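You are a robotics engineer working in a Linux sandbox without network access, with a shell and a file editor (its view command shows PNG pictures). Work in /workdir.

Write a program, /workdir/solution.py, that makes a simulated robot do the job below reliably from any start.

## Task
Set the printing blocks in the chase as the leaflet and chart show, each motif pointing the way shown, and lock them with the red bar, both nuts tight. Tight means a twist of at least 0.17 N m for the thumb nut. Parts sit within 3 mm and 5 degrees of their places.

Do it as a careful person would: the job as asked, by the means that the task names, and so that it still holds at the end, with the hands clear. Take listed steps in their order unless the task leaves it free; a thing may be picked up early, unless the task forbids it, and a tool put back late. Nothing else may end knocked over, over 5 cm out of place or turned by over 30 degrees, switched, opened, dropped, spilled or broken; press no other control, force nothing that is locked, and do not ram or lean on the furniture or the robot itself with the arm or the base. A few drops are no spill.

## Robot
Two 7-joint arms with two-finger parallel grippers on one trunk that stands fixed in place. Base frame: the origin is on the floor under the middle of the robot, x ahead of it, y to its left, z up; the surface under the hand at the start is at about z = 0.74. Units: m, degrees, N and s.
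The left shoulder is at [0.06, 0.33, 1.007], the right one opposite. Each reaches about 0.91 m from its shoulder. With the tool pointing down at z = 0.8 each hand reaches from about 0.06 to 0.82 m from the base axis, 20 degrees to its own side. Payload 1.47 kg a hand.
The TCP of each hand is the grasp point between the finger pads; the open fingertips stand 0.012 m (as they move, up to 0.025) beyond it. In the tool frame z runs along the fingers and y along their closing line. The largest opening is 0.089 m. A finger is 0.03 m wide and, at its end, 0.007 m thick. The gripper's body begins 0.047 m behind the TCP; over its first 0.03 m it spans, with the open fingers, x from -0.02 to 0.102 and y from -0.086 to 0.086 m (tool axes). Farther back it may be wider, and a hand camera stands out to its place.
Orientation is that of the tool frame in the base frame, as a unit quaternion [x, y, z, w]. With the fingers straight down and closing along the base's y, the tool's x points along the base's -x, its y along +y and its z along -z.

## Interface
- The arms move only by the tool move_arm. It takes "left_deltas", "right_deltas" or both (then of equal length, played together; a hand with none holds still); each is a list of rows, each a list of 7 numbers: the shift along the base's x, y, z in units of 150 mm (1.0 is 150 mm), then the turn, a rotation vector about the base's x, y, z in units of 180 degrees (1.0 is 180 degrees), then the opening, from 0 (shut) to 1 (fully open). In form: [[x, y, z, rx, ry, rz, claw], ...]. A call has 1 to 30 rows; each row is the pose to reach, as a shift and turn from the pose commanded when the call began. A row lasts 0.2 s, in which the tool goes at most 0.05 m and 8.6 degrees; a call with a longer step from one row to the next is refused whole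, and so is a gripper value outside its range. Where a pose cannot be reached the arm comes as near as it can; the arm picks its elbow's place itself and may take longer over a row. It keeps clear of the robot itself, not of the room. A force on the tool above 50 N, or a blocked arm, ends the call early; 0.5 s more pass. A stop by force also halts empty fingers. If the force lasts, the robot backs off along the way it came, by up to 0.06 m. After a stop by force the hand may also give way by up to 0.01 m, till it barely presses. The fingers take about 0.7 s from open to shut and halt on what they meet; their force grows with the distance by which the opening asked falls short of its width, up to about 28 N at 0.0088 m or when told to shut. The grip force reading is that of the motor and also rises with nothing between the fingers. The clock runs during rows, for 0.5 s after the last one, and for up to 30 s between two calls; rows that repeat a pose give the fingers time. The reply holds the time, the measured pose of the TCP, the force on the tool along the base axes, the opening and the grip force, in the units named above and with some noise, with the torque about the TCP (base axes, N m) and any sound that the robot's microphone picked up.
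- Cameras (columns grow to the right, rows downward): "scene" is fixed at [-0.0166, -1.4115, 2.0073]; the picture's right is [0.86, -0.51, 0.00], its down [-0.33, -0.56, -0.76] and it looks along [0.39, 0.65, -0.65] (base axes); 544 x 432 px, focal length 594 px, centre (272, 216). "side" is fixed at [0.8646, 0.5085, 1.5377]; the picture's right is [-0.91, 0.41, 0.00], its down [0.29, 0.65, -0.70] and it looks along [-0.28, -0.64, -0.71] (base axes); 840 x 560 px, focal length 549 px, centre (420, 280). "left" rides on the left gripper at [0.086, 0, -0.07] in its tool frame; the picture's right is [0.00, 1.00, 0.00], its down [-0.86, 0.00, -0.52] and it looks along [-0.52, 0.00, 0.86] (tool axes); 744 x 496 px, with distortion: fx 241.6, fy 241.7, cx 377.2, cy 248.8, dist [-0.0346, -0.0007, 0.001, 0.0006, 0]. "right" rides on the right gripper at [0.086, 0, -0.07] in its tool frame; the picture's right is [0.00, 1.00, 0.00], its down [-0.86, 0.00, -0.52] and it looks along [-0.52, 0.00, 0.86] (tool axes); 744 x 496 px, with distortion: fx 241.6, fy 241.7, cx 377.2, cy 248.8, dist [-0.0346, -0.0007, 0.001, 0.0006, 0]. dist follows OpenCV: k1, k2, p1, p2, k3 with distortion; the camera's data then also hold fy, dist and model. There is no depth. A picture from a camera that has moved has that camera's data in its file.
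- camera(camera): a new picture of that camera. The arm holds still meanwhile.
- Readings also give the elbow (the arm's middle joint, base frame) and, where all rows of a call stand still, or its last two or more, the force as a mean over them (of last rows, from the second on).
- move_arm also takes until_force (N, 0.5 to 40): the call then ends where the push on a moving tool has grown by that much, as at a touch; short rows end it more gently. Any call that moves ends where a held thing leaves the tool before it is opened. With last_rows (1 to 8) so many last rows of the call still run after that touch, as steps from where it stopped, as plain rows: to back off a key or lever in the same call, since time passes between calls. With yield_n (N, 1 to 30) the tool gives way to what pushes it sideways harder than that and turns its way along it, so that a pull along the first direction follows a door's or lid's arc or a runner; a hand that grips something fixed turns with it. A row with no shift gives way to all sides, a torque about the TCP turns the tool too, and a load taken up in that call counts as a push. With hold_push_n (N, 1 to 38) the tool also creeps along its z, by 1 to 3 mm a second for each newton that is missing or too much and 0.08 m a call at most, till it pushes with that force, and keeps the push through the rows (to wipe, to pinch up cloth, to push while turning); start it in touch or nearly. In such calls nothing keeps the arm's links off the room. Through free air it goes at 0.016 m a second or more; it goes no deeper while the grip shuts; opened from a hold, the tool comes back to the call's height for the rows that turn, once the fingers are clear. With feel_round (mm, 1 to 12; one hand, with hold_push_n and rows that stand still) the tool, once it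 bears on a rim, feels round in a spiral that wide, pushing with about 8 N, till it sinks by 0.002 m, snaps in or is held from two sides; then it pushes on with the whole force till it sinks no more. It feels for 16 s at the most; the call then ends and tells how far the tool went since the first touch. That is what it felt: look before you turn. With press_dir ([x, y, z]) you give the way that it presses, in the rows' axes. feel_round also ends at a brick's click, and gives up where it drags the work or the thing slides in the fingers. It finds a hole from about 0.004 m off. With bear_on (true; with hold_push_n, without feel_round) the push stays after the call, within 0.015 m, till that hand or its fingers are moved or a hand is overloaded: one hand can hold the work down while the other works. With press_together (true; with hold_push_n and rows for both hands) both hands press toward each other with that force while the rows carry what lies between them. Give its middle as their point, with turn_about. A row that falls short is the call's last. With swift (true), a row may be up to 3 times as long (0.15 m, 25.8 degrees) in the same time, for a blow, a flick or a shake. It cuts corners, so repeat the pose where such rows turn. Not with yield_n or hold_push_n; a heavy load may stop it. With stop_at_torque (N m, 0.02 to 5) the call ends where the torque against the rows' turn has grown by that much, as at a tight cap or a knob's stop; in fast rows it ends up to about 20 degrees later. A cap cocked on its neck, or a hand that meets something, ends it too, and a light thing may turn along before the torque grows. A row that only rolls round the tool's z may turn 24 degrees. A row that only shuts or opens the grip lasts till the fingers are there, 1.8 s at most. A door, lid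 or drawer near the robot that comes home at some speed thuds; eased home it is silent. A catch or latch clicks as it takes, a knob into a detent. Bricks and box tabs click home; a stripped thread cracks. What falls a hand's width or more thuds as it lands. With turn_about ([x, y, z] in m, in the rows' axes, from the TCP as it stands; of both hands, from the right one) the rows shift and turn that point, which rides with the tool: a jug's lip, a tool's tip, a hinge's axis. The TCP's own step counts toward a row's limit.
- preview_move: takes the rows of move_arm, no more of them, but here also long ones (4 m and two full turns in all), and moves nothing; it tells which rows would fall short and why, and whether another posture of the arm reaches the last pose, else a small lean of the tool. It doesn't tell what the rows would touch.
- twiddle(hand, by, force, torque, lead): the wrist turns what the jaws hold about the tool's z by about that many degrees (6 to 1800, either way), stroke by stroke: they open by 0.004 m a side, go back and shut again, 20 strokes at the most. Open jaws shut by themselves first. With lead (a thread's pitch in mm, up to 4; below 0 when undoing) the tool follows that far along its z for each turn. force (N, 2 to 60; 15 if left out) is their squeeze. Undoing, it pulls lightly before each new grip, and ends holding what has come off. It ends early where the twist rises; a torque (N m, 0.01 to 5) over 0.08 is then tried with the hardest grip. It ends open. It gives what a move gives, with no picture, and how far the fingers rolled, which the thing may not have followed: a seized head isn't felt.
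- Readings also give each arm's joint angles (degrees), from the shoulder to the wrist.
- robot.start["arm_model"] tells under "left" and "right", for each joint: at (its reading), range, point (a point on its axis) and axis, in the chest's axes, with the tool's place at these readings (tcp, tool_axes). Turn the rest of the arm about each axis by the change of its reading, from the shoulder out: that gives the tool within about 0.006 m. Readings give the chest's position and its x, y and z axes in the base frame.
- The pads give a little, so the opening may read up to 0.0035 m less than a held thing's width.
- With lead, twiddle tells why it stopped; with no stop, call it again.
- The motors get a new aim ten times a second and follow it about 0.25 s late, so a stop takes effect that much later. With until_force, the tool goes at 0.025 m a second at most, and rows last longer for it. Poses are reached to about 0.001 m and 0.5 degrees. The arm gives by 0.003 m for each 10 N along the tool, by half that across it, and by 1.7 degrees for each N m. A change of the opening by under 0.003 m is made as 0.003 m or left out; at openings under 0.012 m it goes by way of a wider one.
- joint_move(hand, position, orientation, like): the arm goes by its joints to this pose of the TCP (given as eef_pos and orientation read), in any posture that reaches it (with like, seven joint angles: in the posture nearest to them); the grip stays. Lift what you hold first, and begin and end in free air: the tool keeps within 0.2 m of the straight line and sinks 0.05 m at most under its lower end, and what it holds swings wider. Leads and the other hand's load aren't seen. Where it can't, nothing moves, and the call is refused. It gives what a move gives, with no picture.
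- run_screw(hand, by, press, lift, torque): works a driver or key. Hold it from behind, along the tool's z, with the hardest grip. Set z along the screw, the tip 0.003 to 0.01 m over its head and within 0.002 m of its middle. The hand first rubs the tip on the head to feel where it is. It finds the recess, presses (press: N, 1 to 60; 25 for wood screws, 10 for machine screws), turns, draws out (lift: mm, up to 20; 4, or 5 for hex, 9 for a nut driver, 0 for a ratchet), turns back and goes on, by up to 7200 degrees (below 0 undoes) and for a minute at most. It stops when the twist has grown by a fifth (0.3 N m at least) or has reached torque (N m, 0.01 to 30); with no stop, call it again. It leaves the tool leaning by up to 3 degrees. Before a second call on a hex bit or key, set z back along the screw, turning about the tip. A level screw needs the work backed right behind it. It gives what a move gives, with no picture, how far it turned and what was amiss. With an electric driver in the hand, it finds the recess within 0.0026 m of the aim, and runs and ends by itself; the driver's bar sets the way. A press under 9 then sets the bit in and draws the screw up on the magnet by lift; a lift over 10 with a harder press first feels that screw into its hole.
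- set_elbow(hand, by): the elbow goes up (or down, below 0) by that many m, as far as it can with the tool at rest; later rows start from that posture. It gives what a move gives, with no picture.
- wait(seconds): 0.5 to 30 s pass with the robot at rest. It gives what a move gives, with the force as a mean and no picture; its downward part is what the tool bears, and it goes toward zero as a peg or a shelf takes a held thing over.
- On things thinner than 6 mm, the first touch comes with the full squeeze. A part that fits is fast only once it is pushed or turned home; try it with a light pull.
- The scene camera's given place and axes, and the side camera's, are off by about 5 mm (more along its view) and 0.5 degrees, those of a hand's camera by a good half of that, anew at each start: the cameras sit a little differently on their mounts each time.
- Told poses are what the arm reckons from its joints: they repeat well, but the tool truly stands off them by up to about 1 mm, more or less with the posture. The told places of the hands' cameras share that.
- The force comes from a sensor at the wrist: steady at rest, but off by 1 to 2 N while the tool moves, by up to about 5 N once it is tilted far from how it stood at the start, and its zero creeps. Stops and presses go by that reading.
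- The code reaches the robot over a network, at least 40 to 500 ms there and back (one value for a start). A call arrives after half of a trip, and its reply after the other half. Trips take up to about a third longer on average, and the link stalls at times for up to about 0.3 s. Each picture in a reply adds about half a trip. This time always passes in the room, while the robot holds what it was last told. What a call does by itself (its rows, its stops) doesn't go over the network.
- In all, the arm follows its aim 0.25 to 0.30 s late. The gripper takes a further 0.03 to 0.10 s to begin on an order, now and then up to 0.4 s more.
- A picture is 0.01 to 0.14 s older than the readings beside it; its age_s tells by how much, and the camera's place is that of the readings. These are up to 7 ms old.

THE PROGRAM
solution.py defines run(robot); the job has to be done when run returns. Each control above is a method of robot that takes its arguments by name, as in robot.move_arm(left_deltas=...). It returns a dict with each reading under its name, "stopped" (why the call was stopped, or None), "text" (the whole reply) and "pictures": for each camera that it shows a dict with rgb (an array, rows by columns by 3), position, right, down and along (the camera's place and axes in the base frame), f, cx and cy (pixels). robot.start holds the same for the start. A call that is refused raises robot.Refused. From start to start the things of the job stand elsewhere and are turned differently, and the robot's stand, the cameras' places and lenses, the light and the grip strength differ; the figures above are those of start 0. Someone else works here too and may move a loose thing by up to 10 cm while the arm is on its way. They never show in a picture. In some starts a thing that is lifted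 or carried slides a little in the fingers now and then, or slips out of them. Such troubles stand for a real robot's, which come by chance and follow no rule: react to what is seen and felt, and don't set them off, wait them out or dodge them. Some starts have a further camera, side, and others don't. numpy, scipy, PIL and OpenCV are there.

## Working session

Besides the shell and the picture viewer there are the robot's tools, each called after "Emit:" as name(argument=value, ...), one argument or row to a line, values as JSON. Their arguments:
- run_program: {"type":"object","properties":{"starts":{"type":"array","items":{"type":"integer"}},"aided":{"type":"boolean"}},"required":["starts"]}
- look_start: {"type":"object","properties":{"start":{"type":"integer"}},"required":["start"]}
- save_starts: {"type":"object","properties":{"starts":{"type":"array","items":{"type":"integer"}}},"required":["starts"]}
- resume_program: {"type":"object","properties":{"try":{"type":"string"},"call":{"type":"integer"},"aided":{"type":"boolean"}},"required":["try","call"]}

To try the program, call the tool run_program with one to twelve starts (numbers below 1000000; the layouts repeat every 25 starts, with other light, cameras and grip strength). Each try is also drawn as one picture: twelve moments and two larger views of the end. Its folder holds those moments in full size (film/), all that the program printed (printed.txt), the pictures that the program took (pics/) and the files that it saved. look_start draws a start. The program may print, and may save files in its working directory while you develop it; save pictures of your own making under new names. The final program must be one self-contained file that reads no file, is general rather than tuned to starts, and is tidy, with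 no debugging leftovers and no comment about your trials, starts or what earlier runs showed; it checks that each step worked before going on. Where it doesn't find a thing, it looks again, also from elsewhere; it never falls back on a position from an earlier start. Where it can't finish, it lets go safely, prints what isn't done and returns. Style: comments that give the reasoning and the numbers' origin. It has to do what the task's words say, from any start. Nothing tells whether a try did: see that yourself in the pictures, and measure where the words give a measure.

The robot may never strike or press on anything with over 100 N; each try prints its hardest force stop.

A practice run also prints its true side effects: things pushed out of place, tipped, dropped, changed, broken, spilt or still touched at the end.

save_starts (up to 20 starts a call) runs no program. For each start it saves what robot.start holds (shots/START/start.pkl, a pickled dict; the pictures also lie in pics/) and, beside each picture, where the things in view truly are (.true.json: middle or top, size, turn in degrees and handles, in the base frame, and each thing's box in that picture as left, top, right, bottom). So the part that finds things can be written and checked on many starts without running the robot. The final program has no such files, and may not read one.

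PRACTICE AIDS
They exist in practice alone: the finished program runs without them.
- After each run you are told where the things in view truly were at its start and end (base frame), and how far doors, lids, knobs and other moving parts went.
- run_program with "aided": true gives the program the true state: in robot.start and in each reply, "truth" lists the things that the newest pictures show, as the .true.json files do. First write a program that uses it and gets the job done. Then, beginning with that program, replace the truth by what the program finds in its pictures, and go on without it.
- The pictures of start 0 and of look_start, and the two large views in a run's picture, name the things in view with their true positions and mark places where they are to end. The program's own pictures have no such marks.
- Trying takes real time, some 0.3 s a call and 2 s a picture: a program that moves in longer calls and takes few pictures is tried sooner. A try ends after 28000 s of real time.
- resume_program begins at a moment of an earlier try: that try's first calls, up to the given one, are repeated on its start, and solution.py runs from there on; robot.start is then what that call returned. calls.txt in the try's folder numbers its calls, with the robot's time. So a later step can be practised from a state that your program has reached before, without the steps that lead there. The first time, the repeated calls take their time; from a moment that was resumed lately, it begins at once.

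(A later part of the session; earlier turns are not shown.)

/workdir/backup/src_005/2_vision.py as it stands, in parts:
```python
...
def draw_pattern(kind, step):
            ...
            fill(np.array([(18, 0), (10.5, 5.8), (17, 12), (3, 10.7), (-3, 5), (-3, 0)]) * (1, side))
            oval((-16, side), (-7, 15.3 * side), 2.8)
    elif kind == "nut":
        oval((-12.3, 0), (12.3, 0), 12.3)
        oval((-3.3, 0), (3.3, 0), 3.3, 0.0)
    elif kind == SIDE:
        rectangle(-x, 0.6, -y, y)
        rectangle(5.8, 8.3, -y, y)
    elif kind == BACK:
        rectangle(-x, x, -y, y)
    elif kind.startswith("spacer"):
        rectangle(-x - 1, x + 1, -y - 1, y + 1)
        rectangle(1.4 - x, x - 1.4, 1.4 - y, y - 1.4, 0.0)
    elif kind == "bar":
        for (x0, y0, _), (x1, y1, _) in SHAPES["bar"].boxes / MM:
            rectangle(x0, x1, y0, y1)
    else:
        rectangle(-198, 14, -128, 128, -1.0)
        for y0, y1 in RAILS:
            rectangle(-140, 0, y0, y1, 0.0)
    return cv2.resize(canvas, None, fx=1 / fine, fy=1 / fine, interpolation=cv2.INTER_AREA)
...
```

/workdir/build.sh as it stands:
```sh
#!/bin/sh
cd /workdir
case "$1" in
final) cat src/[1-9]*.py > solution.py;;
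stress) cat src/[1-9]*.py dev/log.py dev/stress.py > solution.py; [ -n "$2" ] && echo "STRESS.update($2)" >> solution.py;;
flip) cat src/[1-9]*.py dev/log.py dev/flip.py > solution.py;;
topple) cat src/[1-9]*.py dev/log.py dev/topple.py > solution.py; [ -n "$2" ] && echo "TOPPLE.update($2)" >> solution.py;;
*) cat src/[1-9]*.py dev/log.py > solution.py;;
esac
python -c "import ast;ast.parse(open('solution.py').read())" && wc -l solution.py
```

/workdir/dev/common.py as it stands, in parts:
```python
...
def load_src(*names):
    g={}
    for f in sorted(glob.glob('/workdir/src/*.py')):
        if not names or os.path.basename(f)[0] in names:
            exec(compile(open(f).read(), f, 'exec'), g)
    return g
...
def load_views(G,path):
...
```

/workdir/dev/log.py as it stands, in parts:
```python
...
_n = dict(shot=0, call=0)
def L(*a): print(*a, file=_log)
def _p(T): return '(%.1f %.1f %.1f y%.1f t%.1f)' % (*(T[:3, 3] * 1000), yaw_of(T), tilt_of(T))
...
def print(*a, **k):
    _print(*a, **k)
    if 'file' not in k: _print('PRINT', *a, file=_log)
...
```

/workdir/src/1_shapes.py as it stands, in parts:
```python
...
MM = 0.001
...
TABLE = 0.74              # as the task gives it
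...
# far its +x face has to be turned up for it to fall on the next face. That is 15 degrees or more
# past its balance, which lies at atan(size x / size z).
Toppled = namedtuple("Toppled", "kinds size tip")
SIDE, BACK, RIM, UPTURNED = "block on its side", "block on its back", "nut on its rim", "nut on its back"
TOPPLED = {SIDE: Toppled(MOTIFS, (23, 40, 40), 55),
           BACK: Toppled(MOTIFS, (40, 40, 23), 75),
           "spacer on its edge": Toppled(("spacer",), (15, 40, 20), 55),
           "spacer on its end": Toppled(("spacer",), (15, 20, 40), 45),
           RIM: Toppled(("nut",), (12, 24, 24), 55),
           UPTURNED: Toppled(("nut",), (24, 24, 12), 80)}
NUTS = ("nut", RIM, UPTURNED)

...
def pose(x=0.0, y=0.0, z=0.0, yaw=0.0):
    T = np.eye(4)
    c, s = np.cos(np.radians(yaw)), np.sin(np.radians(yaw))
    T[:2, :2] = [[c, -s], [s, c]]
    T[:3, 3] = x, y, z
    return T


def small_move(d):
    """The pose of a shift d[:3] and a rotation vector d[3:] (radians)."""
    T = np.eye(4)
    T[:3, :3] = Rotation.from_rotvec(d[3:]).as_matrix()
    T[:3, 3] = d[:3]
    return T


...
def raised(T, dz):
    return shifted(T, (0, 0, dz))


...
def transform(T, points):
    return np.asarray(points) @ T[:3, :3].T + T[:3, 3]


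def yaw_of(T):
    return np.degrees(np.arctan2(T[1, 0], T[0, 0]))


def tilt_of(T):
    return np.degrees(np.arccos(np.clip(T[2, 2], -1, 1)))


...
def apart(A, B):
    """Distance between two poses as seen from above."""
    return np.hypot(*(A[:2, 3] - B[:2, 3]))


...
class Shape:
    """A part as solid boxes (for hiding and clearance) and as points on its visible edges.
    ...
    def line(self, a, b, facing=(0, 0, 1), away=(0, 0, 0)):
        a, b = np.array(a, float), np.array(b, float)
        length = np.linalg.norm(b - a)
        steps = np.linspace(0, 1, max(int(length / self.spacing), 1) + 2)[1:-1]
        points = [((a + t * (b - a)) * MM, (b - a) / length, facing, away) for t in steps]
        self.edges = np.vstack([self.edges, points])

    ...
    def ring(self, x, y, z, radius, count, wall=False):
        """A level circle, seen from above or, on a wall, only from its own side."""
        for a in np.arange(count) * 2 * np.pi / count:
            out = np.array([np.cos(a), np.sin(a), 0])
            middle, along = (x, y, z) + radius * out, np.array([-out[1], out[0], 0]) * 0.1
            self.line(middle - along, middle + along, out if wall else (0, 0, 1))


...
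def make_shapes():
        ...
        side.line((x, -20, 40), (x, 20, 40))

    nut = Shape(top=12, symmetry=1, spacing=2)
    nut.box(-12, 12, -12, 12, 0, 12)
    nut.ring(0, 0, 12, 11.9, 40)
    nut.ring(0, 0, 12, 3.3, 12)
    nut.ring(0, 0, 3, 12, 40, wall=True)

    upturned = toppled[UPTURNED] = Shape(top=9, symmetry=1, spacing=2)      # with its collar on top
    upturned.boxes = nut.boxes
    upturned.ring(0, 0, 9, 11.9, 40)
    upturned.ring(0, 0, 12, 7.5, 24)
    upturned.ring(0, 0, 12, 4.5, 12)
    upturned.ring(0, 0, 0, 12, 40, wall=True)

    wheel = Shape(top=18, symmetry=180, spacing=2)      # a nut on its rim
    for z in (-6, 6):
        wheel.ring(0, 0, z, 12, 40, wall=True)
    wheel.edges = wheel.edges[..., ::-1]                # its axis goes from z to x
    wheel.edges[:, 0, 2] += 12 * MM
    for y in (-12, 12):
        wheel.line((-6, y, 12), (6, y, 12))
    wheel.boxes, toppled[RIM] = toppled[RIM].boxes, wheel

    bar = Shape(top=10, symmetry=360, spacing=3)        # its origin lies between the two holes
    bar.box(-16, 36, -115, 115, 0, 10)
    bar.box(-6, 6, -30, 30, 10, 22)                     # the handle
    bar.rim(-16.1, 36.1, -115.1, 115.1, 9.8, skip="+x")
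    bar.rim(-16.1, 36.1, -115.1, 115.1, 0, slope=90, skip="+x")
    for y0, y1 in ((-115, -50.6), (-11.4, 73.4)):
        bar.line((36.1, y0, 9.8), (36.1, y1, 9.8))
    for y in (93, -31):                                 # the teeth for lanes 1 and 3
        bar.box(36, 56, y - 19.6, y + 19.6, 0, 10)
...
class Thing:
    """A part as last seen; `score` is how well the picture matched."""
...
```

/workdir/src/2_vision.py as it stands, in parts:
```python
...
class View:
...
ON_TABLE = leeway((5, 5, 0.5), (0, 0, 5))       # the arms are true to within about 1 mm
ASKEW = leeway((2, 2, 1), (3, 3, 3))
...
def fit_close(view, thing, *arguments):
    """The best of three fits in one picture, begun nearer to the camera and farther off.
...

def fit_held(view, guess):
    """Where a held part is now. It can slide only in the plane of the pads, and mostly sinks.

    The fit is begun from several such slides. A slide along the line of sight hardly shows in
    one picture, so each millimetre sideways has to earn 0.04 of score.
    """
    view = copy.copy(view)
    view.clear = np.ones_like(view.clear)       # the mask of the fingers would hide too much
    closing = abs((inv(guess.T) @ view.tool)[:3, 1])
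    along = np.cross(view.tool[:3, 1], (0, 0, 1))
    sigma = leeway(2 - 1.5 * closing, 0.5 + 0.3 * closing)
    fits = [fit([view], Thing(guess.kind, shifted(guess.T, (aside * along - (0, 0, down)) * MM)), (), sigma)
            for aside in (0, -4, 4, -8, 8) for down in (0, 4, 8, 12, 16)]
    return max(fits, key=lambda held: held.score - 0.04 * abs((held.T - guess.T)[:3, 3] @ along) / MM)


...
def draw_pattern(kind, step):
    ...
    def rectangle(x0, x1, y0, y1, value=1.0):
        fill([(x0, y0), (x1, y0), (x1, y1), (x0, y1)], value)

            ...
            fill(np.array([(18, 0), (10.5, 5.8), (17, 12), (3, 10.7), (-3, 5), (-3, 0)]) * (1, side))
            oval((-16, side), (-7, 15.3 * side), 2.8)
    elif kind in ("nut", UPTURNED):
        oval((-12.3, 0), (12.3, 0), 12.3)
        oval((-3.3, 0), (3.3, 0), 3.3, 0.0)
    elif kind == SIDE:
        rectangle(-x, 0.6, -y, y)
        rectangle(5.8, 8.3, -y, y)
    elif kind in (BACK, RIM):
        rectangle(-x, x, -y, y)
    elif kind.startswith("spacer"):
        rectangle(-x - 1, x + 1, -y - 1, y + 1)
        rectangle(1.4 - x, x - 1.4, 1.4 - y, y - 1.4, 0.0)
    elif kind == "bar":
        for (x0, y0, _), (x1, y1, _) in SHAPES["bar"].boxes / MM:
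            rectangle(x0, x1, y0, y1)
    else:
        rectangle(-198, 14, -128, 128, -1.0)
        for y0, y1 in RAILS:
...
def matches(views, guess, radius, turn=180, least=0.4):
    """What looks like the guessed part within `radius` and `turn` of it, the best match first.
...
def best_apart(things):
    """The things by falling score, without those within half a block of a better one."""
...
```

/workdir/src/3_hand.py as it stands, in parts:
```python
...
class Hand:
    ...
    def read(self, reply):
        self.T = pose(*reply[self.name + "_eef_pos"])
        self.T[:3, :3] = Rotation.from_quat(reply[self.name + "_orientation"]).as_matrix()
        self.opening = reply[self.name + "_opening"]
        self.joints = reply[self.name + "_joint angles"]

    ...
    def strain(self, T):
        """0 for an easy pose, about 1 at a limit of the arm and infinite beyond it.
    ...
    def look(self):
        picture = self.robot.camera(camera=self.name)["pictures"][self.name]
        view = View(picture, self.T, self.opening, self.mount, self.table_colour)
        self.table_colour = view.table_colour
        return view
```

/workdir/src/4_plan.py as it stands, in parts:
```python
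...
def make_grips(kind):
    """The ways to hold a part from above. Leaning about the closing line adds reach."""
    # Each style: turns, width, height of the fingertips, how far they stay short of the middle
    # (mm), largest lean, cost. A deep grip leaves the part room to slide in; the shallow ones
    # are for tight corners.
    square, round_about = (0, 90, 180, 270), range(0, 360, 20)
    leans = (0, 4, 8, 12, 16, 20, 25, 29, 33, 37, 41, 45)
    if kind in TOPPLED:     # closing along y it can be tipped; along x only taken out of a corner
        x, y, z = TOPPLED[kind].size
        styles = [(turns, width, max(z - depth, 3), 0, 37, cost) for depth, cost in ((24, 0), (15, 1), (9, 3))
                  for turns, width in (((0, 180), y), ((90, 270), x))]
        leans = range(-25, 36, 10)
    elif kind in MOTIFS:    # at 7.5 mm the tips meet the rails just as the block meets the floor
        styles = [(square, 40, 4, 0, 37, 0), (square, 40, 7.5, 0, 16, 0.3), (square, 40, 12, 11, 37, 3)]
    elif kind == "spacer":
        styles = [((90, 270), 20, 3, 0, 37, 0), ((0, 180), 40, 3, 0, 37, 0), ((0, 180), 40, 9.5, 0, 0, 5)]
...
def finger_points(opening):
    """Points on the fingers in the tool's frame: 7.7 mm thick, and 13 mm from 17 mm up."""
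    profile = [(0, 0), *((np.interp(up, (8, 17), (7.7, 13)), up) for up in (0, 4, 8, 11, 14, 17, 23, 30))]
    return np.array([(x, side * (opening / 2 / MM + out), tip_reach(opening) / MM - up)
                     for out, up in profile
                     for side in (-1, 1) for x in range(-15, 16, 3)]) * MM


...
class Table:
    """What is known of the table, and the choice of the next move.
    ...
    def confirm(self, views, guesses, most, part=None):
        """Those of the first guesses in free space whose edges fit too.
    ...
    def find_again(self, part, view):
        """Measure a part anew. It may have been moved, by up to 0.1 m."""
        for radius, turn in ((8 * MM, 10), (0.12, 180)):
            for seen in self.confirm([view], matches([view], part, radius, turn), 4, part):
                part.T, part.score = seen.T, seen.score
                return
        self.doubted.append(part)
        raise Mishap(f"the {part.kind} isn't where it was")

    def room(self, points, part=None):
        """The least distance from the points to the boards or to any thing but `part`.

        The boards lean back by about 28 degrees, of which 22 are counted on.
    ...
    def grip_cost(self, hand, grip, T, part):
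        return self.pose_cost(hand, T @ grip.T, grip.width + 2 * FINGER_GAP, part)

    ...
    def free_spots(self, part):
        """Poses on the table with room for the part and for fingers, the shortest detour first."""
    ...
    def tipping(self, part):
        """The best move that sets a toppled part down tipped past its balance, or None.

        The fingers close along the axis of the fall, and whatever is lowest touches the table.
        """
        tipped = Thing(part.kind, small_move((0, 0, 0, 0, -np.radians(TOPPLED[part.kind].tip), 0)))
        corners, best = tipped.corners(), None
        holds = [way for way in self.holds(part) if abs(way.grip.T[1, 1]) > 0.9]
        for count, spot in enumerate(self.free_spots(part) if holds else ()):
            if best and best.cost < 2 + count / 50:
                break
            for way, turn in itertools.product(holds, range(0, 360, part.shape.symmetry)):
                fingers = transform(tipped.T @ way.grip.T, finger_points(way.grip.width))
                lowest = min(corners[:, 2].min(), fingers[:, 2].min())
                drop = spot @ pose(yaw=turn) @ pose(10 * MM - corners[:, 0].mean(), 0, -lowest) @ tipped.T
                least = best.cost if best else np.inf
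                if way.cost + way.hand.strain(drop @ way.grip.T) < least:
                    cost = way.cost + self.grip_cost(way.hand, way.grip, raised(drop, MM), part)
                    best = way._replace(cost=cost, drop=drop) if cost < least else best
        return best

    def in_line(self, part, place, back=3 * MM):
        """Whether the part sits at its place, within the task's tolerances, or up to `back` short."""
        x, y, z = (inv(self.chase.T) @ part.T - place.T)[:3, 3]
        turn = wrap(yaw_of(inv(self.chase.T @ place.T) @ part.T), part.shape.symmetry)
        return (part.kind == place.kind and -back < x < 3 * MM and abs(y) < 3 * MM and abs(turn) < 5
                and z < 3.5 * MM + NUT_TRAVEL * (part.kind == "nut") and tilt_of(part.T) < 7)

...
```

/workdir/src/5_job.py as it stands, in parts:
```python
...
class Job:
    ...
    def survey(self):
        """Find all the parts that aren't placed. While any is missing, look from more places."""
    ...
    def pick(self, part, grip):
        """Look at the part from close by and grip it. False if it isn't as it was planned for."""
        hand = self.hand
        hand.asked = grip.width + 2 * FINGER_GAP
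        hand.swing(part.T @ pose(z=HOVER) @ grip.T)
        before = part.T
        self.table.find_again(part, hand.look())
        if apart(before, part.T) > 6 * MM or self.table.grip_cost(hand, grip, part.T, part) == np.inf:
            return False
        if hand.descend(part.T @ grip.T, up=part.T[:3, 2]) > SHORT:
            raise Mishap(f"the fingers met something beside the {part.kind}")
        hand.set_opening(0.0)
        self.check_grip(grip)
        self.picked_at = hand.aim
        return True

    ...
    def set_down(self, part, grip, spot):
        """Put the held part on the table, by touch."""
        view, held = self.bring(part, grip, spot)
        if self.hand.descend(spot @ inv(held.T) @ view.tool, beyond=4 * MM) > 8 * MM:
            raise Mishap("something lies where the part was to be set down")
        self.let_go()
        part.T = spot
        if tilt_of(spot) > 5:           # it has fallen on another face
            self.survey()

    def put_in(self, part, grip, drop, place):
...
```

View /tmp/a.png

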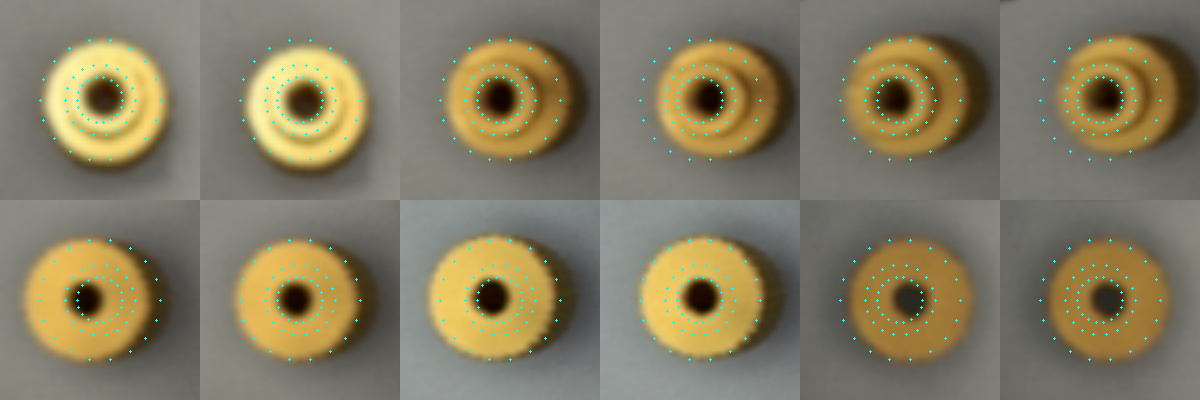

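```bash
cd /workdir && python - <<'EOF'
def sub(f, a, b):
    s = open(f).read(); assert s.count(a) == 1, (f, a, s.count(a)); open(f, 'w').write(s.replace(a, b))
f = 'src/1_shapes.py'
sub(f, '''# past its balance, which lies at atan(size x / size z).
''', '''# past its balance, which lies at atan(size x / size z). A nut goes from its back to its rim, and
# from there to its foot.
''')
sub(f, '''           RIM: Toppled(("nut",), (12, 24, 24), 55),
           UPTURNED: Toppled(("nut",), (24, 24, 12), 80)}
''', '''           RIM: Toppled(("nut",), (12, 25, 25), 55),
           UPTURNED: Toppled(("nut",), (25, 25, 12), 80)}
''')
s = open(f).read()
a = s.index('    upturned = toppled[UPTURNED]'); b = s.index('    bar = Shape(top=10')
s = s[:a] + '''    upturned = Shape(top=8.6, symmetry=1, spacing=2)    # a nut with its collar on top
    upturned.ring(0, 0, 8.6, 11.9, 40)
    upturned.ring(0, 0, 0.5, 12.3, 40, wall=True)
    upturned.ring(0, 0, 11.7, 7, 40)
    upturned.ring(0, 0, 12, 3.9, 12)

    wheel = Shape(top=18, symmetry=180, spacing=2)      # a nut on its rim, but for the collar
    for z in (-4.3, 4.3):
        wheel.ring(0, 0, z, 12.3, 40, wall=True)
    wheel.edges = wheel.edges[..., ::-1]                # its axis goes from z to x
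    wheel.edges[:, 0, 2] += 12.5 * MM
    for y in (-12.3, 12.3):
        wheel.line((-4.3, y, 12.5), (4.3, y, 12.5))
    for kind, shape in ((UPTURNED, upturned), (RIM, wheel)):
        shape.boxes, toppled[kind] = toppled[kind].boxes, shape

''' + s[b:]
open(f, 'w').write(s)
f = 'src/2_vision.py'
sub(f, '''    elif kind in (BACK, RIM):
        rectangle(-x, x, -y, y)
''', '''    elif kind == BACK:
        rectangle(-x, x, -y, y)
    elif kind == RIM:
        rectangle(-5, 5, -y, y)
''')
f = 'src/4_plan.py'
sub(f, '''    if kind in TOPPLED:     # closing along y''', '''    if kind == UPTURNED:    # from 55 degrees the hand can tip it by 80, with the camera clear of the table
        styles, leans = [(round_about, 25, 3, 0, 55, 0)], (0, 12, 25, 37, 55)
    elif kind in TOPPLED:   # closing along y''')
sub(f, '''        """Measure a part anew. It may have been moved, by up to 0.1 m."""
        for radius, turn in ((8 * MM, 10), (0.12, 180)):
            for seen in self.confirm([view], matches([view], part, radius, turn), 4, part):
                part.T, part.score = seen.T, seen.score
                return
''', '''        """Measure a part anew. It may have been moved, by up to 0.1 m.

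        Which way up a nut lies shows only from this close, so each way is tried.
        """
        guesses = [Thing(kind, part.T) for kind in NUTS] if part.kind in NUTS else [part]
        for reach in ((8 * MM, 10), (0.12, 180)):
            found = [self.confirm([view], matches([view], guess, *reach), 4, part) for guess in guesses]
            for seen in best_apart(itertools.chain(*found)):
                part.kind, part.T, part.score = seen.kind, seen.T, seen.score
                return
''')
s = open(f).read()
a = s.index('        The fingers close along the axis of the fall'); b = s.index('    def in_line')
s = s[:a] + '''        The fingers close along the axis of the fall, which a round part has any way round.
        Whatever is lowest touches the table.
        """
        tip = small_move((0, 0, 0, 0, -np.radians(TOPPLED[part.kind].tip), 0))
        corners, best = Thing(part.kind, tip).corners(), None
        if part.kind == UPTURNED:
            holds = [(way, tip @ pose(yaw=180 - yaw_of(way.grip.T))) for way in self.holds(part)]
        else:
            holds = [(way, tip) for way in self.holds(part) if abs(way.grip.T[1, 1]) > 0.9]
        for count, spot in enumerate(self.free_spots(part) if holds else ()):
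            if best and best.cost < 2 + count / 50:
                break
            for (way, tipped), turn in itertools.product(holds, range(0, 360, max(part.shape.symmetry, 60))):
                fingers = transform(tipped @ way.grip.T, finger_points(way.grip.width))
                lowest = min(corners[:, 2].min(), fingers[:, 2].min())
                drop = spot @ pose(yaw=turn) @ pose(10 * MM - corners[:, 0].mean(), 0, -lowest) @ tipped
                least = best.cost if best else np.inf
                if way.cost + way.hand.strain(drop @ way.grip.T) < least:
                    cost = way.cost + self.grip_cost(way.hand, way.grip, raised(drop, MM), part)
                    best = way._replace(cost=cost, drop=drop) if cost < least else best
        return best

''' + s[b:]
open(f, 'w').write(s)
f = 'src/5_job.py'
sub(f, '''        before = part.T
        self.table.find_again(part, hand.look())
        if apart(before, part.T) > 6 * MM or self.table.grip_cost(hand, grip, part.T, part) == np.inf:
            return False
''', '''        before = copy.copy(part)
        self.table.find_again(part, hand.look())
        if (part.kind != before.kind or apart(before.T, part.T) > 6 * MM
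                or self.table.grip_cost(hand, grip, part.T, part) == np.inf):
            return False
''')
sub(f, '''        if tilt_of(spot) > 5:           # it has fallen on another face
            self.survey()
''', '''        if tilt_of(spot) > 5 and part.kind in NUTS:
            # It lies a step nearer to upright. On its rim, +x is its flat face, which has to go up.
            middle, (x, y, _) = part.corners().mean(0), -spot[:3, 2]
            part.kind = NUTS[NUTS.index(part.kind) - 1]
            part.T = pose(*middle[:2], TABLE, np.degrees(np.arctan2(y, x)))
        elif tilt_of(spot) > 5:         # only a look tells which face is up now
            self.survey()
''')
EOF
cat > dev/t35.py <<'EOF'
from common import *
import time
G=load_src(); globals().update({k:v for k,v in G.items() if k[0]!='_'})
def rivals(v,T):
    out=[]
    for kind in NUTS:
        g=matches([v],Thing(kind,T),8*MM,10)
        if not g: out.append('      -        '); continue
        r=fit_close(v,g[0],(),ASKEW if g[0].astray else ON_TABLE)
        out.append('%.2f*%.2f=%.2f [%.1f %.1f %.1f t%.0f]'%(g[0].score,r.score,g[0].score*r.score,*((r.T-T)[:3,3]*1e3),tilt_of(r.T)))
    return ' | '.join(out)
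if __name__=='__main__':
  for run,items in (('027_start3',[('up',8,.4806,.2553,0),('up',9,.603,-.343,0),('up',12,.551,.3,0),('rim',18,.542,.299,0),('rim',14,.542,.299,0),('rim',27,.53,.252,0),('rim',28,.53,.252,0)]+[('down',k,.518,.251,0) for k in range(20,26)]),
    ('027_start14',[('up',8,.5197,-.1846,0),('up',9,.579,.1966,0),('up',12,.726,.275,0)]+[('rim',k,.731,.28,59) for k in range(14,18)]),
    ('027_start21',[('up',8,.536,-.463,0),('up',9,.561,.031,0),('up',12,.5,.226,0),('rim',18,.493,.224,0)])):
    V=load_views(G,run)
    for name,k,x,y,yaw in items: print(name.ljust(4),k,rivals(V[k],pose(x,y,TABLE,yaw)))
EOF
cd dev && time python t35.py
```

```text
up   8 0.93*1.00=0.93 [-1.0 0.0 -0.2 t0] | 0.48*0.50=0.24 [0.1 1.1 -0.3 t1] | 0.94*0.53=0.50 [-2.8 0.0 0.4 t2]
up   9 0.93*1.00=0.93 [0.3 -0.5 -0.0 t0] | 0.49*0.39=0.19 [2.1 -0.7 -0.2 t1] | 0.93*0.53=0.49 [-1.2 -0.5 1.1 t2]
up   12 0.93*1.00=0.93 [1.9 0.1 -0.2 t0] | 0.47*0.26=0.12 [6.1 -0.3 0.0 t1] | 0.92*0.51=0.47 [2.4 0.1 0.0 t1]
rim  18 0.53*0.35=0.18 [5.9 -0.2 0.0 t0] | 0.77*1.00=0.77 [3.1 -0.1 0.1 t1] | 0.54*0.48=0.26 [2.2 -1.0 -0.1 t1]
rim  14 0.69*0.39=0.27 [3.9 -1.8 0.0 t0] | 0.73*0.70=0.51 [3.3 1.2 -0.2 t1] | 0.70*0.35=0.24 [6.9 -3.1 0.1 t2]
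rim  27 0.63*0.33=0.21 [5.8 -1.5 -0.0 t0] | 0.78*0.84=0.66 [3.4 1.0 0.2 t1] | 0.64*0.37=0.24 [6.5 -2.7 -0.0 t1]
rim  28 0.55*0.40=0.22 [6.0 1.0 0.0 t0] | 0.79*0.87=0.69 [4.0 0.9 0.0 t0] | 0.56*0.57=0.32 [3.5 0.0 -0.0 t1]
down 20 0.88*0.95=0.84 [-0.6 1.2 -0.1 t0] | 0.53*0.37=0.20 [-6.3 2.5 0.0 t1] | 0.87*0.80=0.70 [0.4 0.2 0.1 t1]
down 21 0.92*0.92=0.85 [0.3 1.3 -0.1 t0] | 0.54*0.37=0.20 [7.1 5.7 -0.0 t1] | 0.93*0.86=0.81 [0.1 0.3 -0.2 t1]
down 22 0.88*0.94=0.83 [0.4 -1.4 -0.1 t0] | 0.57*0.34=0.20 [5.1 -3.4 0.0 t1] | 0.88*0.86=0.76 [0.2 -0.4 0.0 t1]
down 23 0.90*0.92=0.83 [-0.7 -1.0 -0.1 t0] | 0.53*0.40=0.21 [-5.7 -2.3 0.1 t1] | 0.90*0.84=0.75 [0.4 0.0 0.4 t2]
down 24 0.90*0.82=0.74 [1.9 -0.1 -0.2 t0] | 0.43*0.28=0.12 [4.2 -0.2 -0.1 t1] | 0.92*0.85=0.78 [-0.2 -0.1 -0.5 t1]
down 25 0.87*0.76=0.66 [2.2 -0.7 -0.2 t0] | 0.44*0.44=0.20 [5.8 -1.4 -0.0 t1] | 0.88*0.90=0.79 [-0.7 -0.4 -0.6 t1]
up   8 0.91*1.00=0.91 [-0.7 0.4 -0.2 t0] | 0.51*0.53=0.27 [1.0 1.5 -0.2 t0] | 0.92*0.53=0.49 [-2.5 -0.3 0.1 t2]
up   9 0.91*0.99=0.89 [-1.5 -0.7 -0.2 t0] | 0.49*0.34=0.17 [0.4 -2.9 -0.2 t1] | 0.93*0.55=0.51 [-3.3 -0.1 0.3 t2]
up   12 0.90*1.00=0.90 [1.7 0.4 0.0 t0] | 0.47*0.29=0.14 [6.2 1.4 0.0 t0] | 0.90*0.45=0.40 [2.0 0.3 0.5 t0]
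rim  14 0.61*0.50=0.30 [-0.1 -0.6 -0.0 t0] | 0.75*0.74=0.55 [0.0 -1.3 -0.2 t1] | 0.61*0.55=0.33 [0.7 -2.0 0.0 t1]
rim  15 0.72*0.57=0.41 [1.8 -0.4 -0.0 t0] | 0.69*0.87=0.60 [0.8 -1.3 -0.1 t1] | 0.72*0.48=0.35 [0.6 -1.8 0.0 t4]
rim  16 0.54*0.47=0.25 [1.7 -1.9 -0.0 t0] | 0.81*0.82=0.66 [1.6 -1.7 0.0 t1] | 0.54*0.58=0.31 [-0.6 1.4 0.0 t2]
rim  17 0.68*0.47=0.32 [0.2 -2.5 0.0 t0] | 0.71*0.79=0.56 [1.1 -1.3 -0.1 t1] | 0.69*0.46=0.32 [2.2 1.4 -0.1 t2]
up   8 0.92*1.00=0.92 [-1.0 -1.1 -0.2 t0] | 0.47*0.45=0.21 [0.4 -2.7 -0.1 t1] | 0.94*0.52=0.49 [-2.6 -0.5 0.6 t1]
up   9 0.93*1.00=0.93 [-0.9 -1.9 -0.2 t0] | 0.50*0.21=0.11 [8.0 0.3 0.1 t1] | 0.93*0.53=0.49 [-2.1 -2.9 0.7 t1]
up   12 0.94*1.00=0.94 [1.8 1.5 -0.2 t0] | 0.48*0.21=0.10 [-5.3 1.1 0.0 t1] | 0.94*0.57=0.53 [2.2 1.5 -0.2 t1]
rim  18 0.53*0.38=0.20 [6.8 3.4 -0.0 t0] | 0.77*0.94=0.72 [3.5 1.6 -0.0 t1] | 0.54*0.59=0.32 [2.1 0.3 -0.4 t1]
real	0m2.907s
user	0m2.817s
sys	0m0.211s
```

```bash
cd /workdir && python - <<'EOF'
def sub(f, a, b):
    s = open(f).read(); assert s.count(a) == 1, (f, a, s.count(a)); open(f, 'w').write(s.replace(a, b))
f = 'src/1_shapes.py'
sub(f, '''    upturned.ring(0, 0, 8.6, 11.9, 40)
    upturned.ring(0, 0, 0.5, 12.3, 40, wall=True)
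    upturned.ring(0, 0, 11.7, 7, 40)
    upturned.ring(0, 0, 12, 3.9, 12)
''', '''    upturned.ring(0, 0, 8.6, 11.9, 24)
    upturned.ring(0, 0, 0.5, 12.3, 24, wall=True)
    upturned.ring(0, 0, 12, 3.9, 8)
    upturned.ring(0, 0, 11.7, 7, 60)
''')
f = 'src/2_vision.py'
sub(f, '''def fit_held(view, guess):''', '''def which_way_up(view, nut):
    """A nut that lies flat, as it is or as upturned.

    The collar has 60 % of that model's points, and there are no edges on the other, plain face.
    """
    upturned = fit_close(view, Thing(UPTURNED, nut.T))
    return upturned if upturned.score > 0.5 else nut


def fit_held(view, guess):''')
f = 'src/4_plan.py'
sub(f, '''        Which way up a nut lies shows only from this close, so each way is tried.
        """
        guesses = [Thing(kind, part.T) for kind in NUTS] if part.kind in NUTS else [part]
''', '''        How a nut lies shows for certain only from this close, so that is decided anew.
        """
        guesses = [Thing("nut", part.T), Thing(RIM, part.T)] if part.kind in NUTS else [part]
''')
sub(f, '''                part.kind, part.T, part.score = seen.kind, seen.T, seen.score
''', '''                seen = which_way_up(view, seen) if seen.kind == "nut" else seen
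                part.kind, part.T, part.score = seen.kind, seen.T, seen.score
''')
EOF
cat > dev/flip.py <<'EOF'

# ---- development only: turn nuts upside down when their turn comes, to exercise the righting
FLIP = dict(cycles=0, swap=False)
_find_again = Table.find_again
def _flipping_find_again(self, part, view):
    was = part.kind
    _find_again(self, part, view)
    if part.kind in NUTS:
        true = [t['tilt'] for t in _n.get('truth', ()) if t['name'].startswith('thumb') and np.hypot(*(part.T[:2, 3] - t['centre'][:2])) < 0.012]
        L('EXP look', view.number, was, '->', part.kind, _p(part.T), '%.2f' % part.score, 'true tilt', true, 'swap', FLIP['swap'])
    if part.kind in ('nut', UPTURNED) and FLIP['cycles']:
        if part.kind == 'nut':
            FLIP['swap'] = True; part.kind = UPTURNED
        elif FLIP['swap']:
            FLIP['swap'] = False; FLIP['cycles'] -= 1
Table.find_again = _flipping_find_again
_fill = Job.fill
def _flipping_fill(self, place):
    FLIP.update(cycles=2 if place.kind == 'nut' else 0, swap=False)
    return _fill(self, place) or (place.kind == 'nut' and _fill(self, place))
Job.fill = _flipping_fill
EOF
./build.sh flip; cd dev; python - <<'EOF'
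from t35 import *
for run,items in (('027_start3',[('up',8,.4806,.2553,0),('up',9,.603,-.343,0),('up',12,.551,.3,0)]+[('down',k,.518,.251,0) for k in range(20,26)]),
    ('027_start14',[('up',8,.5197,-.1846,0),('up',9,.579,.1966,0),('up',12,.726,.275,0)]),
    ('027_start21',[('up',8,.536,-.463,0),('up',9,.561,.031,0),('up',12,.5,.226,0)])):
    V=load_views(G,run)
    for name,k,x,y,yaw in items:
        n=fit_close(V[k],matches([V[k]],Thing('nut',pose(x,y,TABLE)),8*MM,10)[0]); u=fit_close(V[k],Thing(UPTURNED,n.T))
        print(name,k,'%.2f %.2f'%(n.score,u.score),np.round((u.T[:3,3]-(x,y,TABLE))*1e3,1))
EOF
```

```text
1738 solution.py
up 8 1.00 0.35 [-2.8  0.  -0.1]
up 9 1.00 0.27 [-1.3 -0.5  0.1]
up 12 1.00 0.32 [ 2.3  0.1 -0.1]
down 20 0.95 0.71 [ 0.3  0.2 -0. ]
down 21 0.92 0.79 [ 0.1  0.1 -0.2]
down 22 0.94 0.77 [ 0.1 -0.2 -0.1]
down 23 0.92 0.76 [ 0.3 -0.1 -0. ]
down 24 0.82 0.76 [ 0.1 -0.2 -0.3]
down 25 0.76 0.86 [-0.4 -0.5 -0.3]
up 8 1.00 0.34 [-2.5 -0.2 -0.1]
up 9 0.99 0.36 [-3.3  0.  -0.1]
up 12 1.00 0.28 [2.2 0.3 0.1]
up 8 1.00 0.34 [-2.8 -0.4 -0. ]
up 9 1.00 0.33 [-2.3 -3.2 -0. ]
up 12 1.00 0.35 [ 2.1  1.5 -0.2]
```

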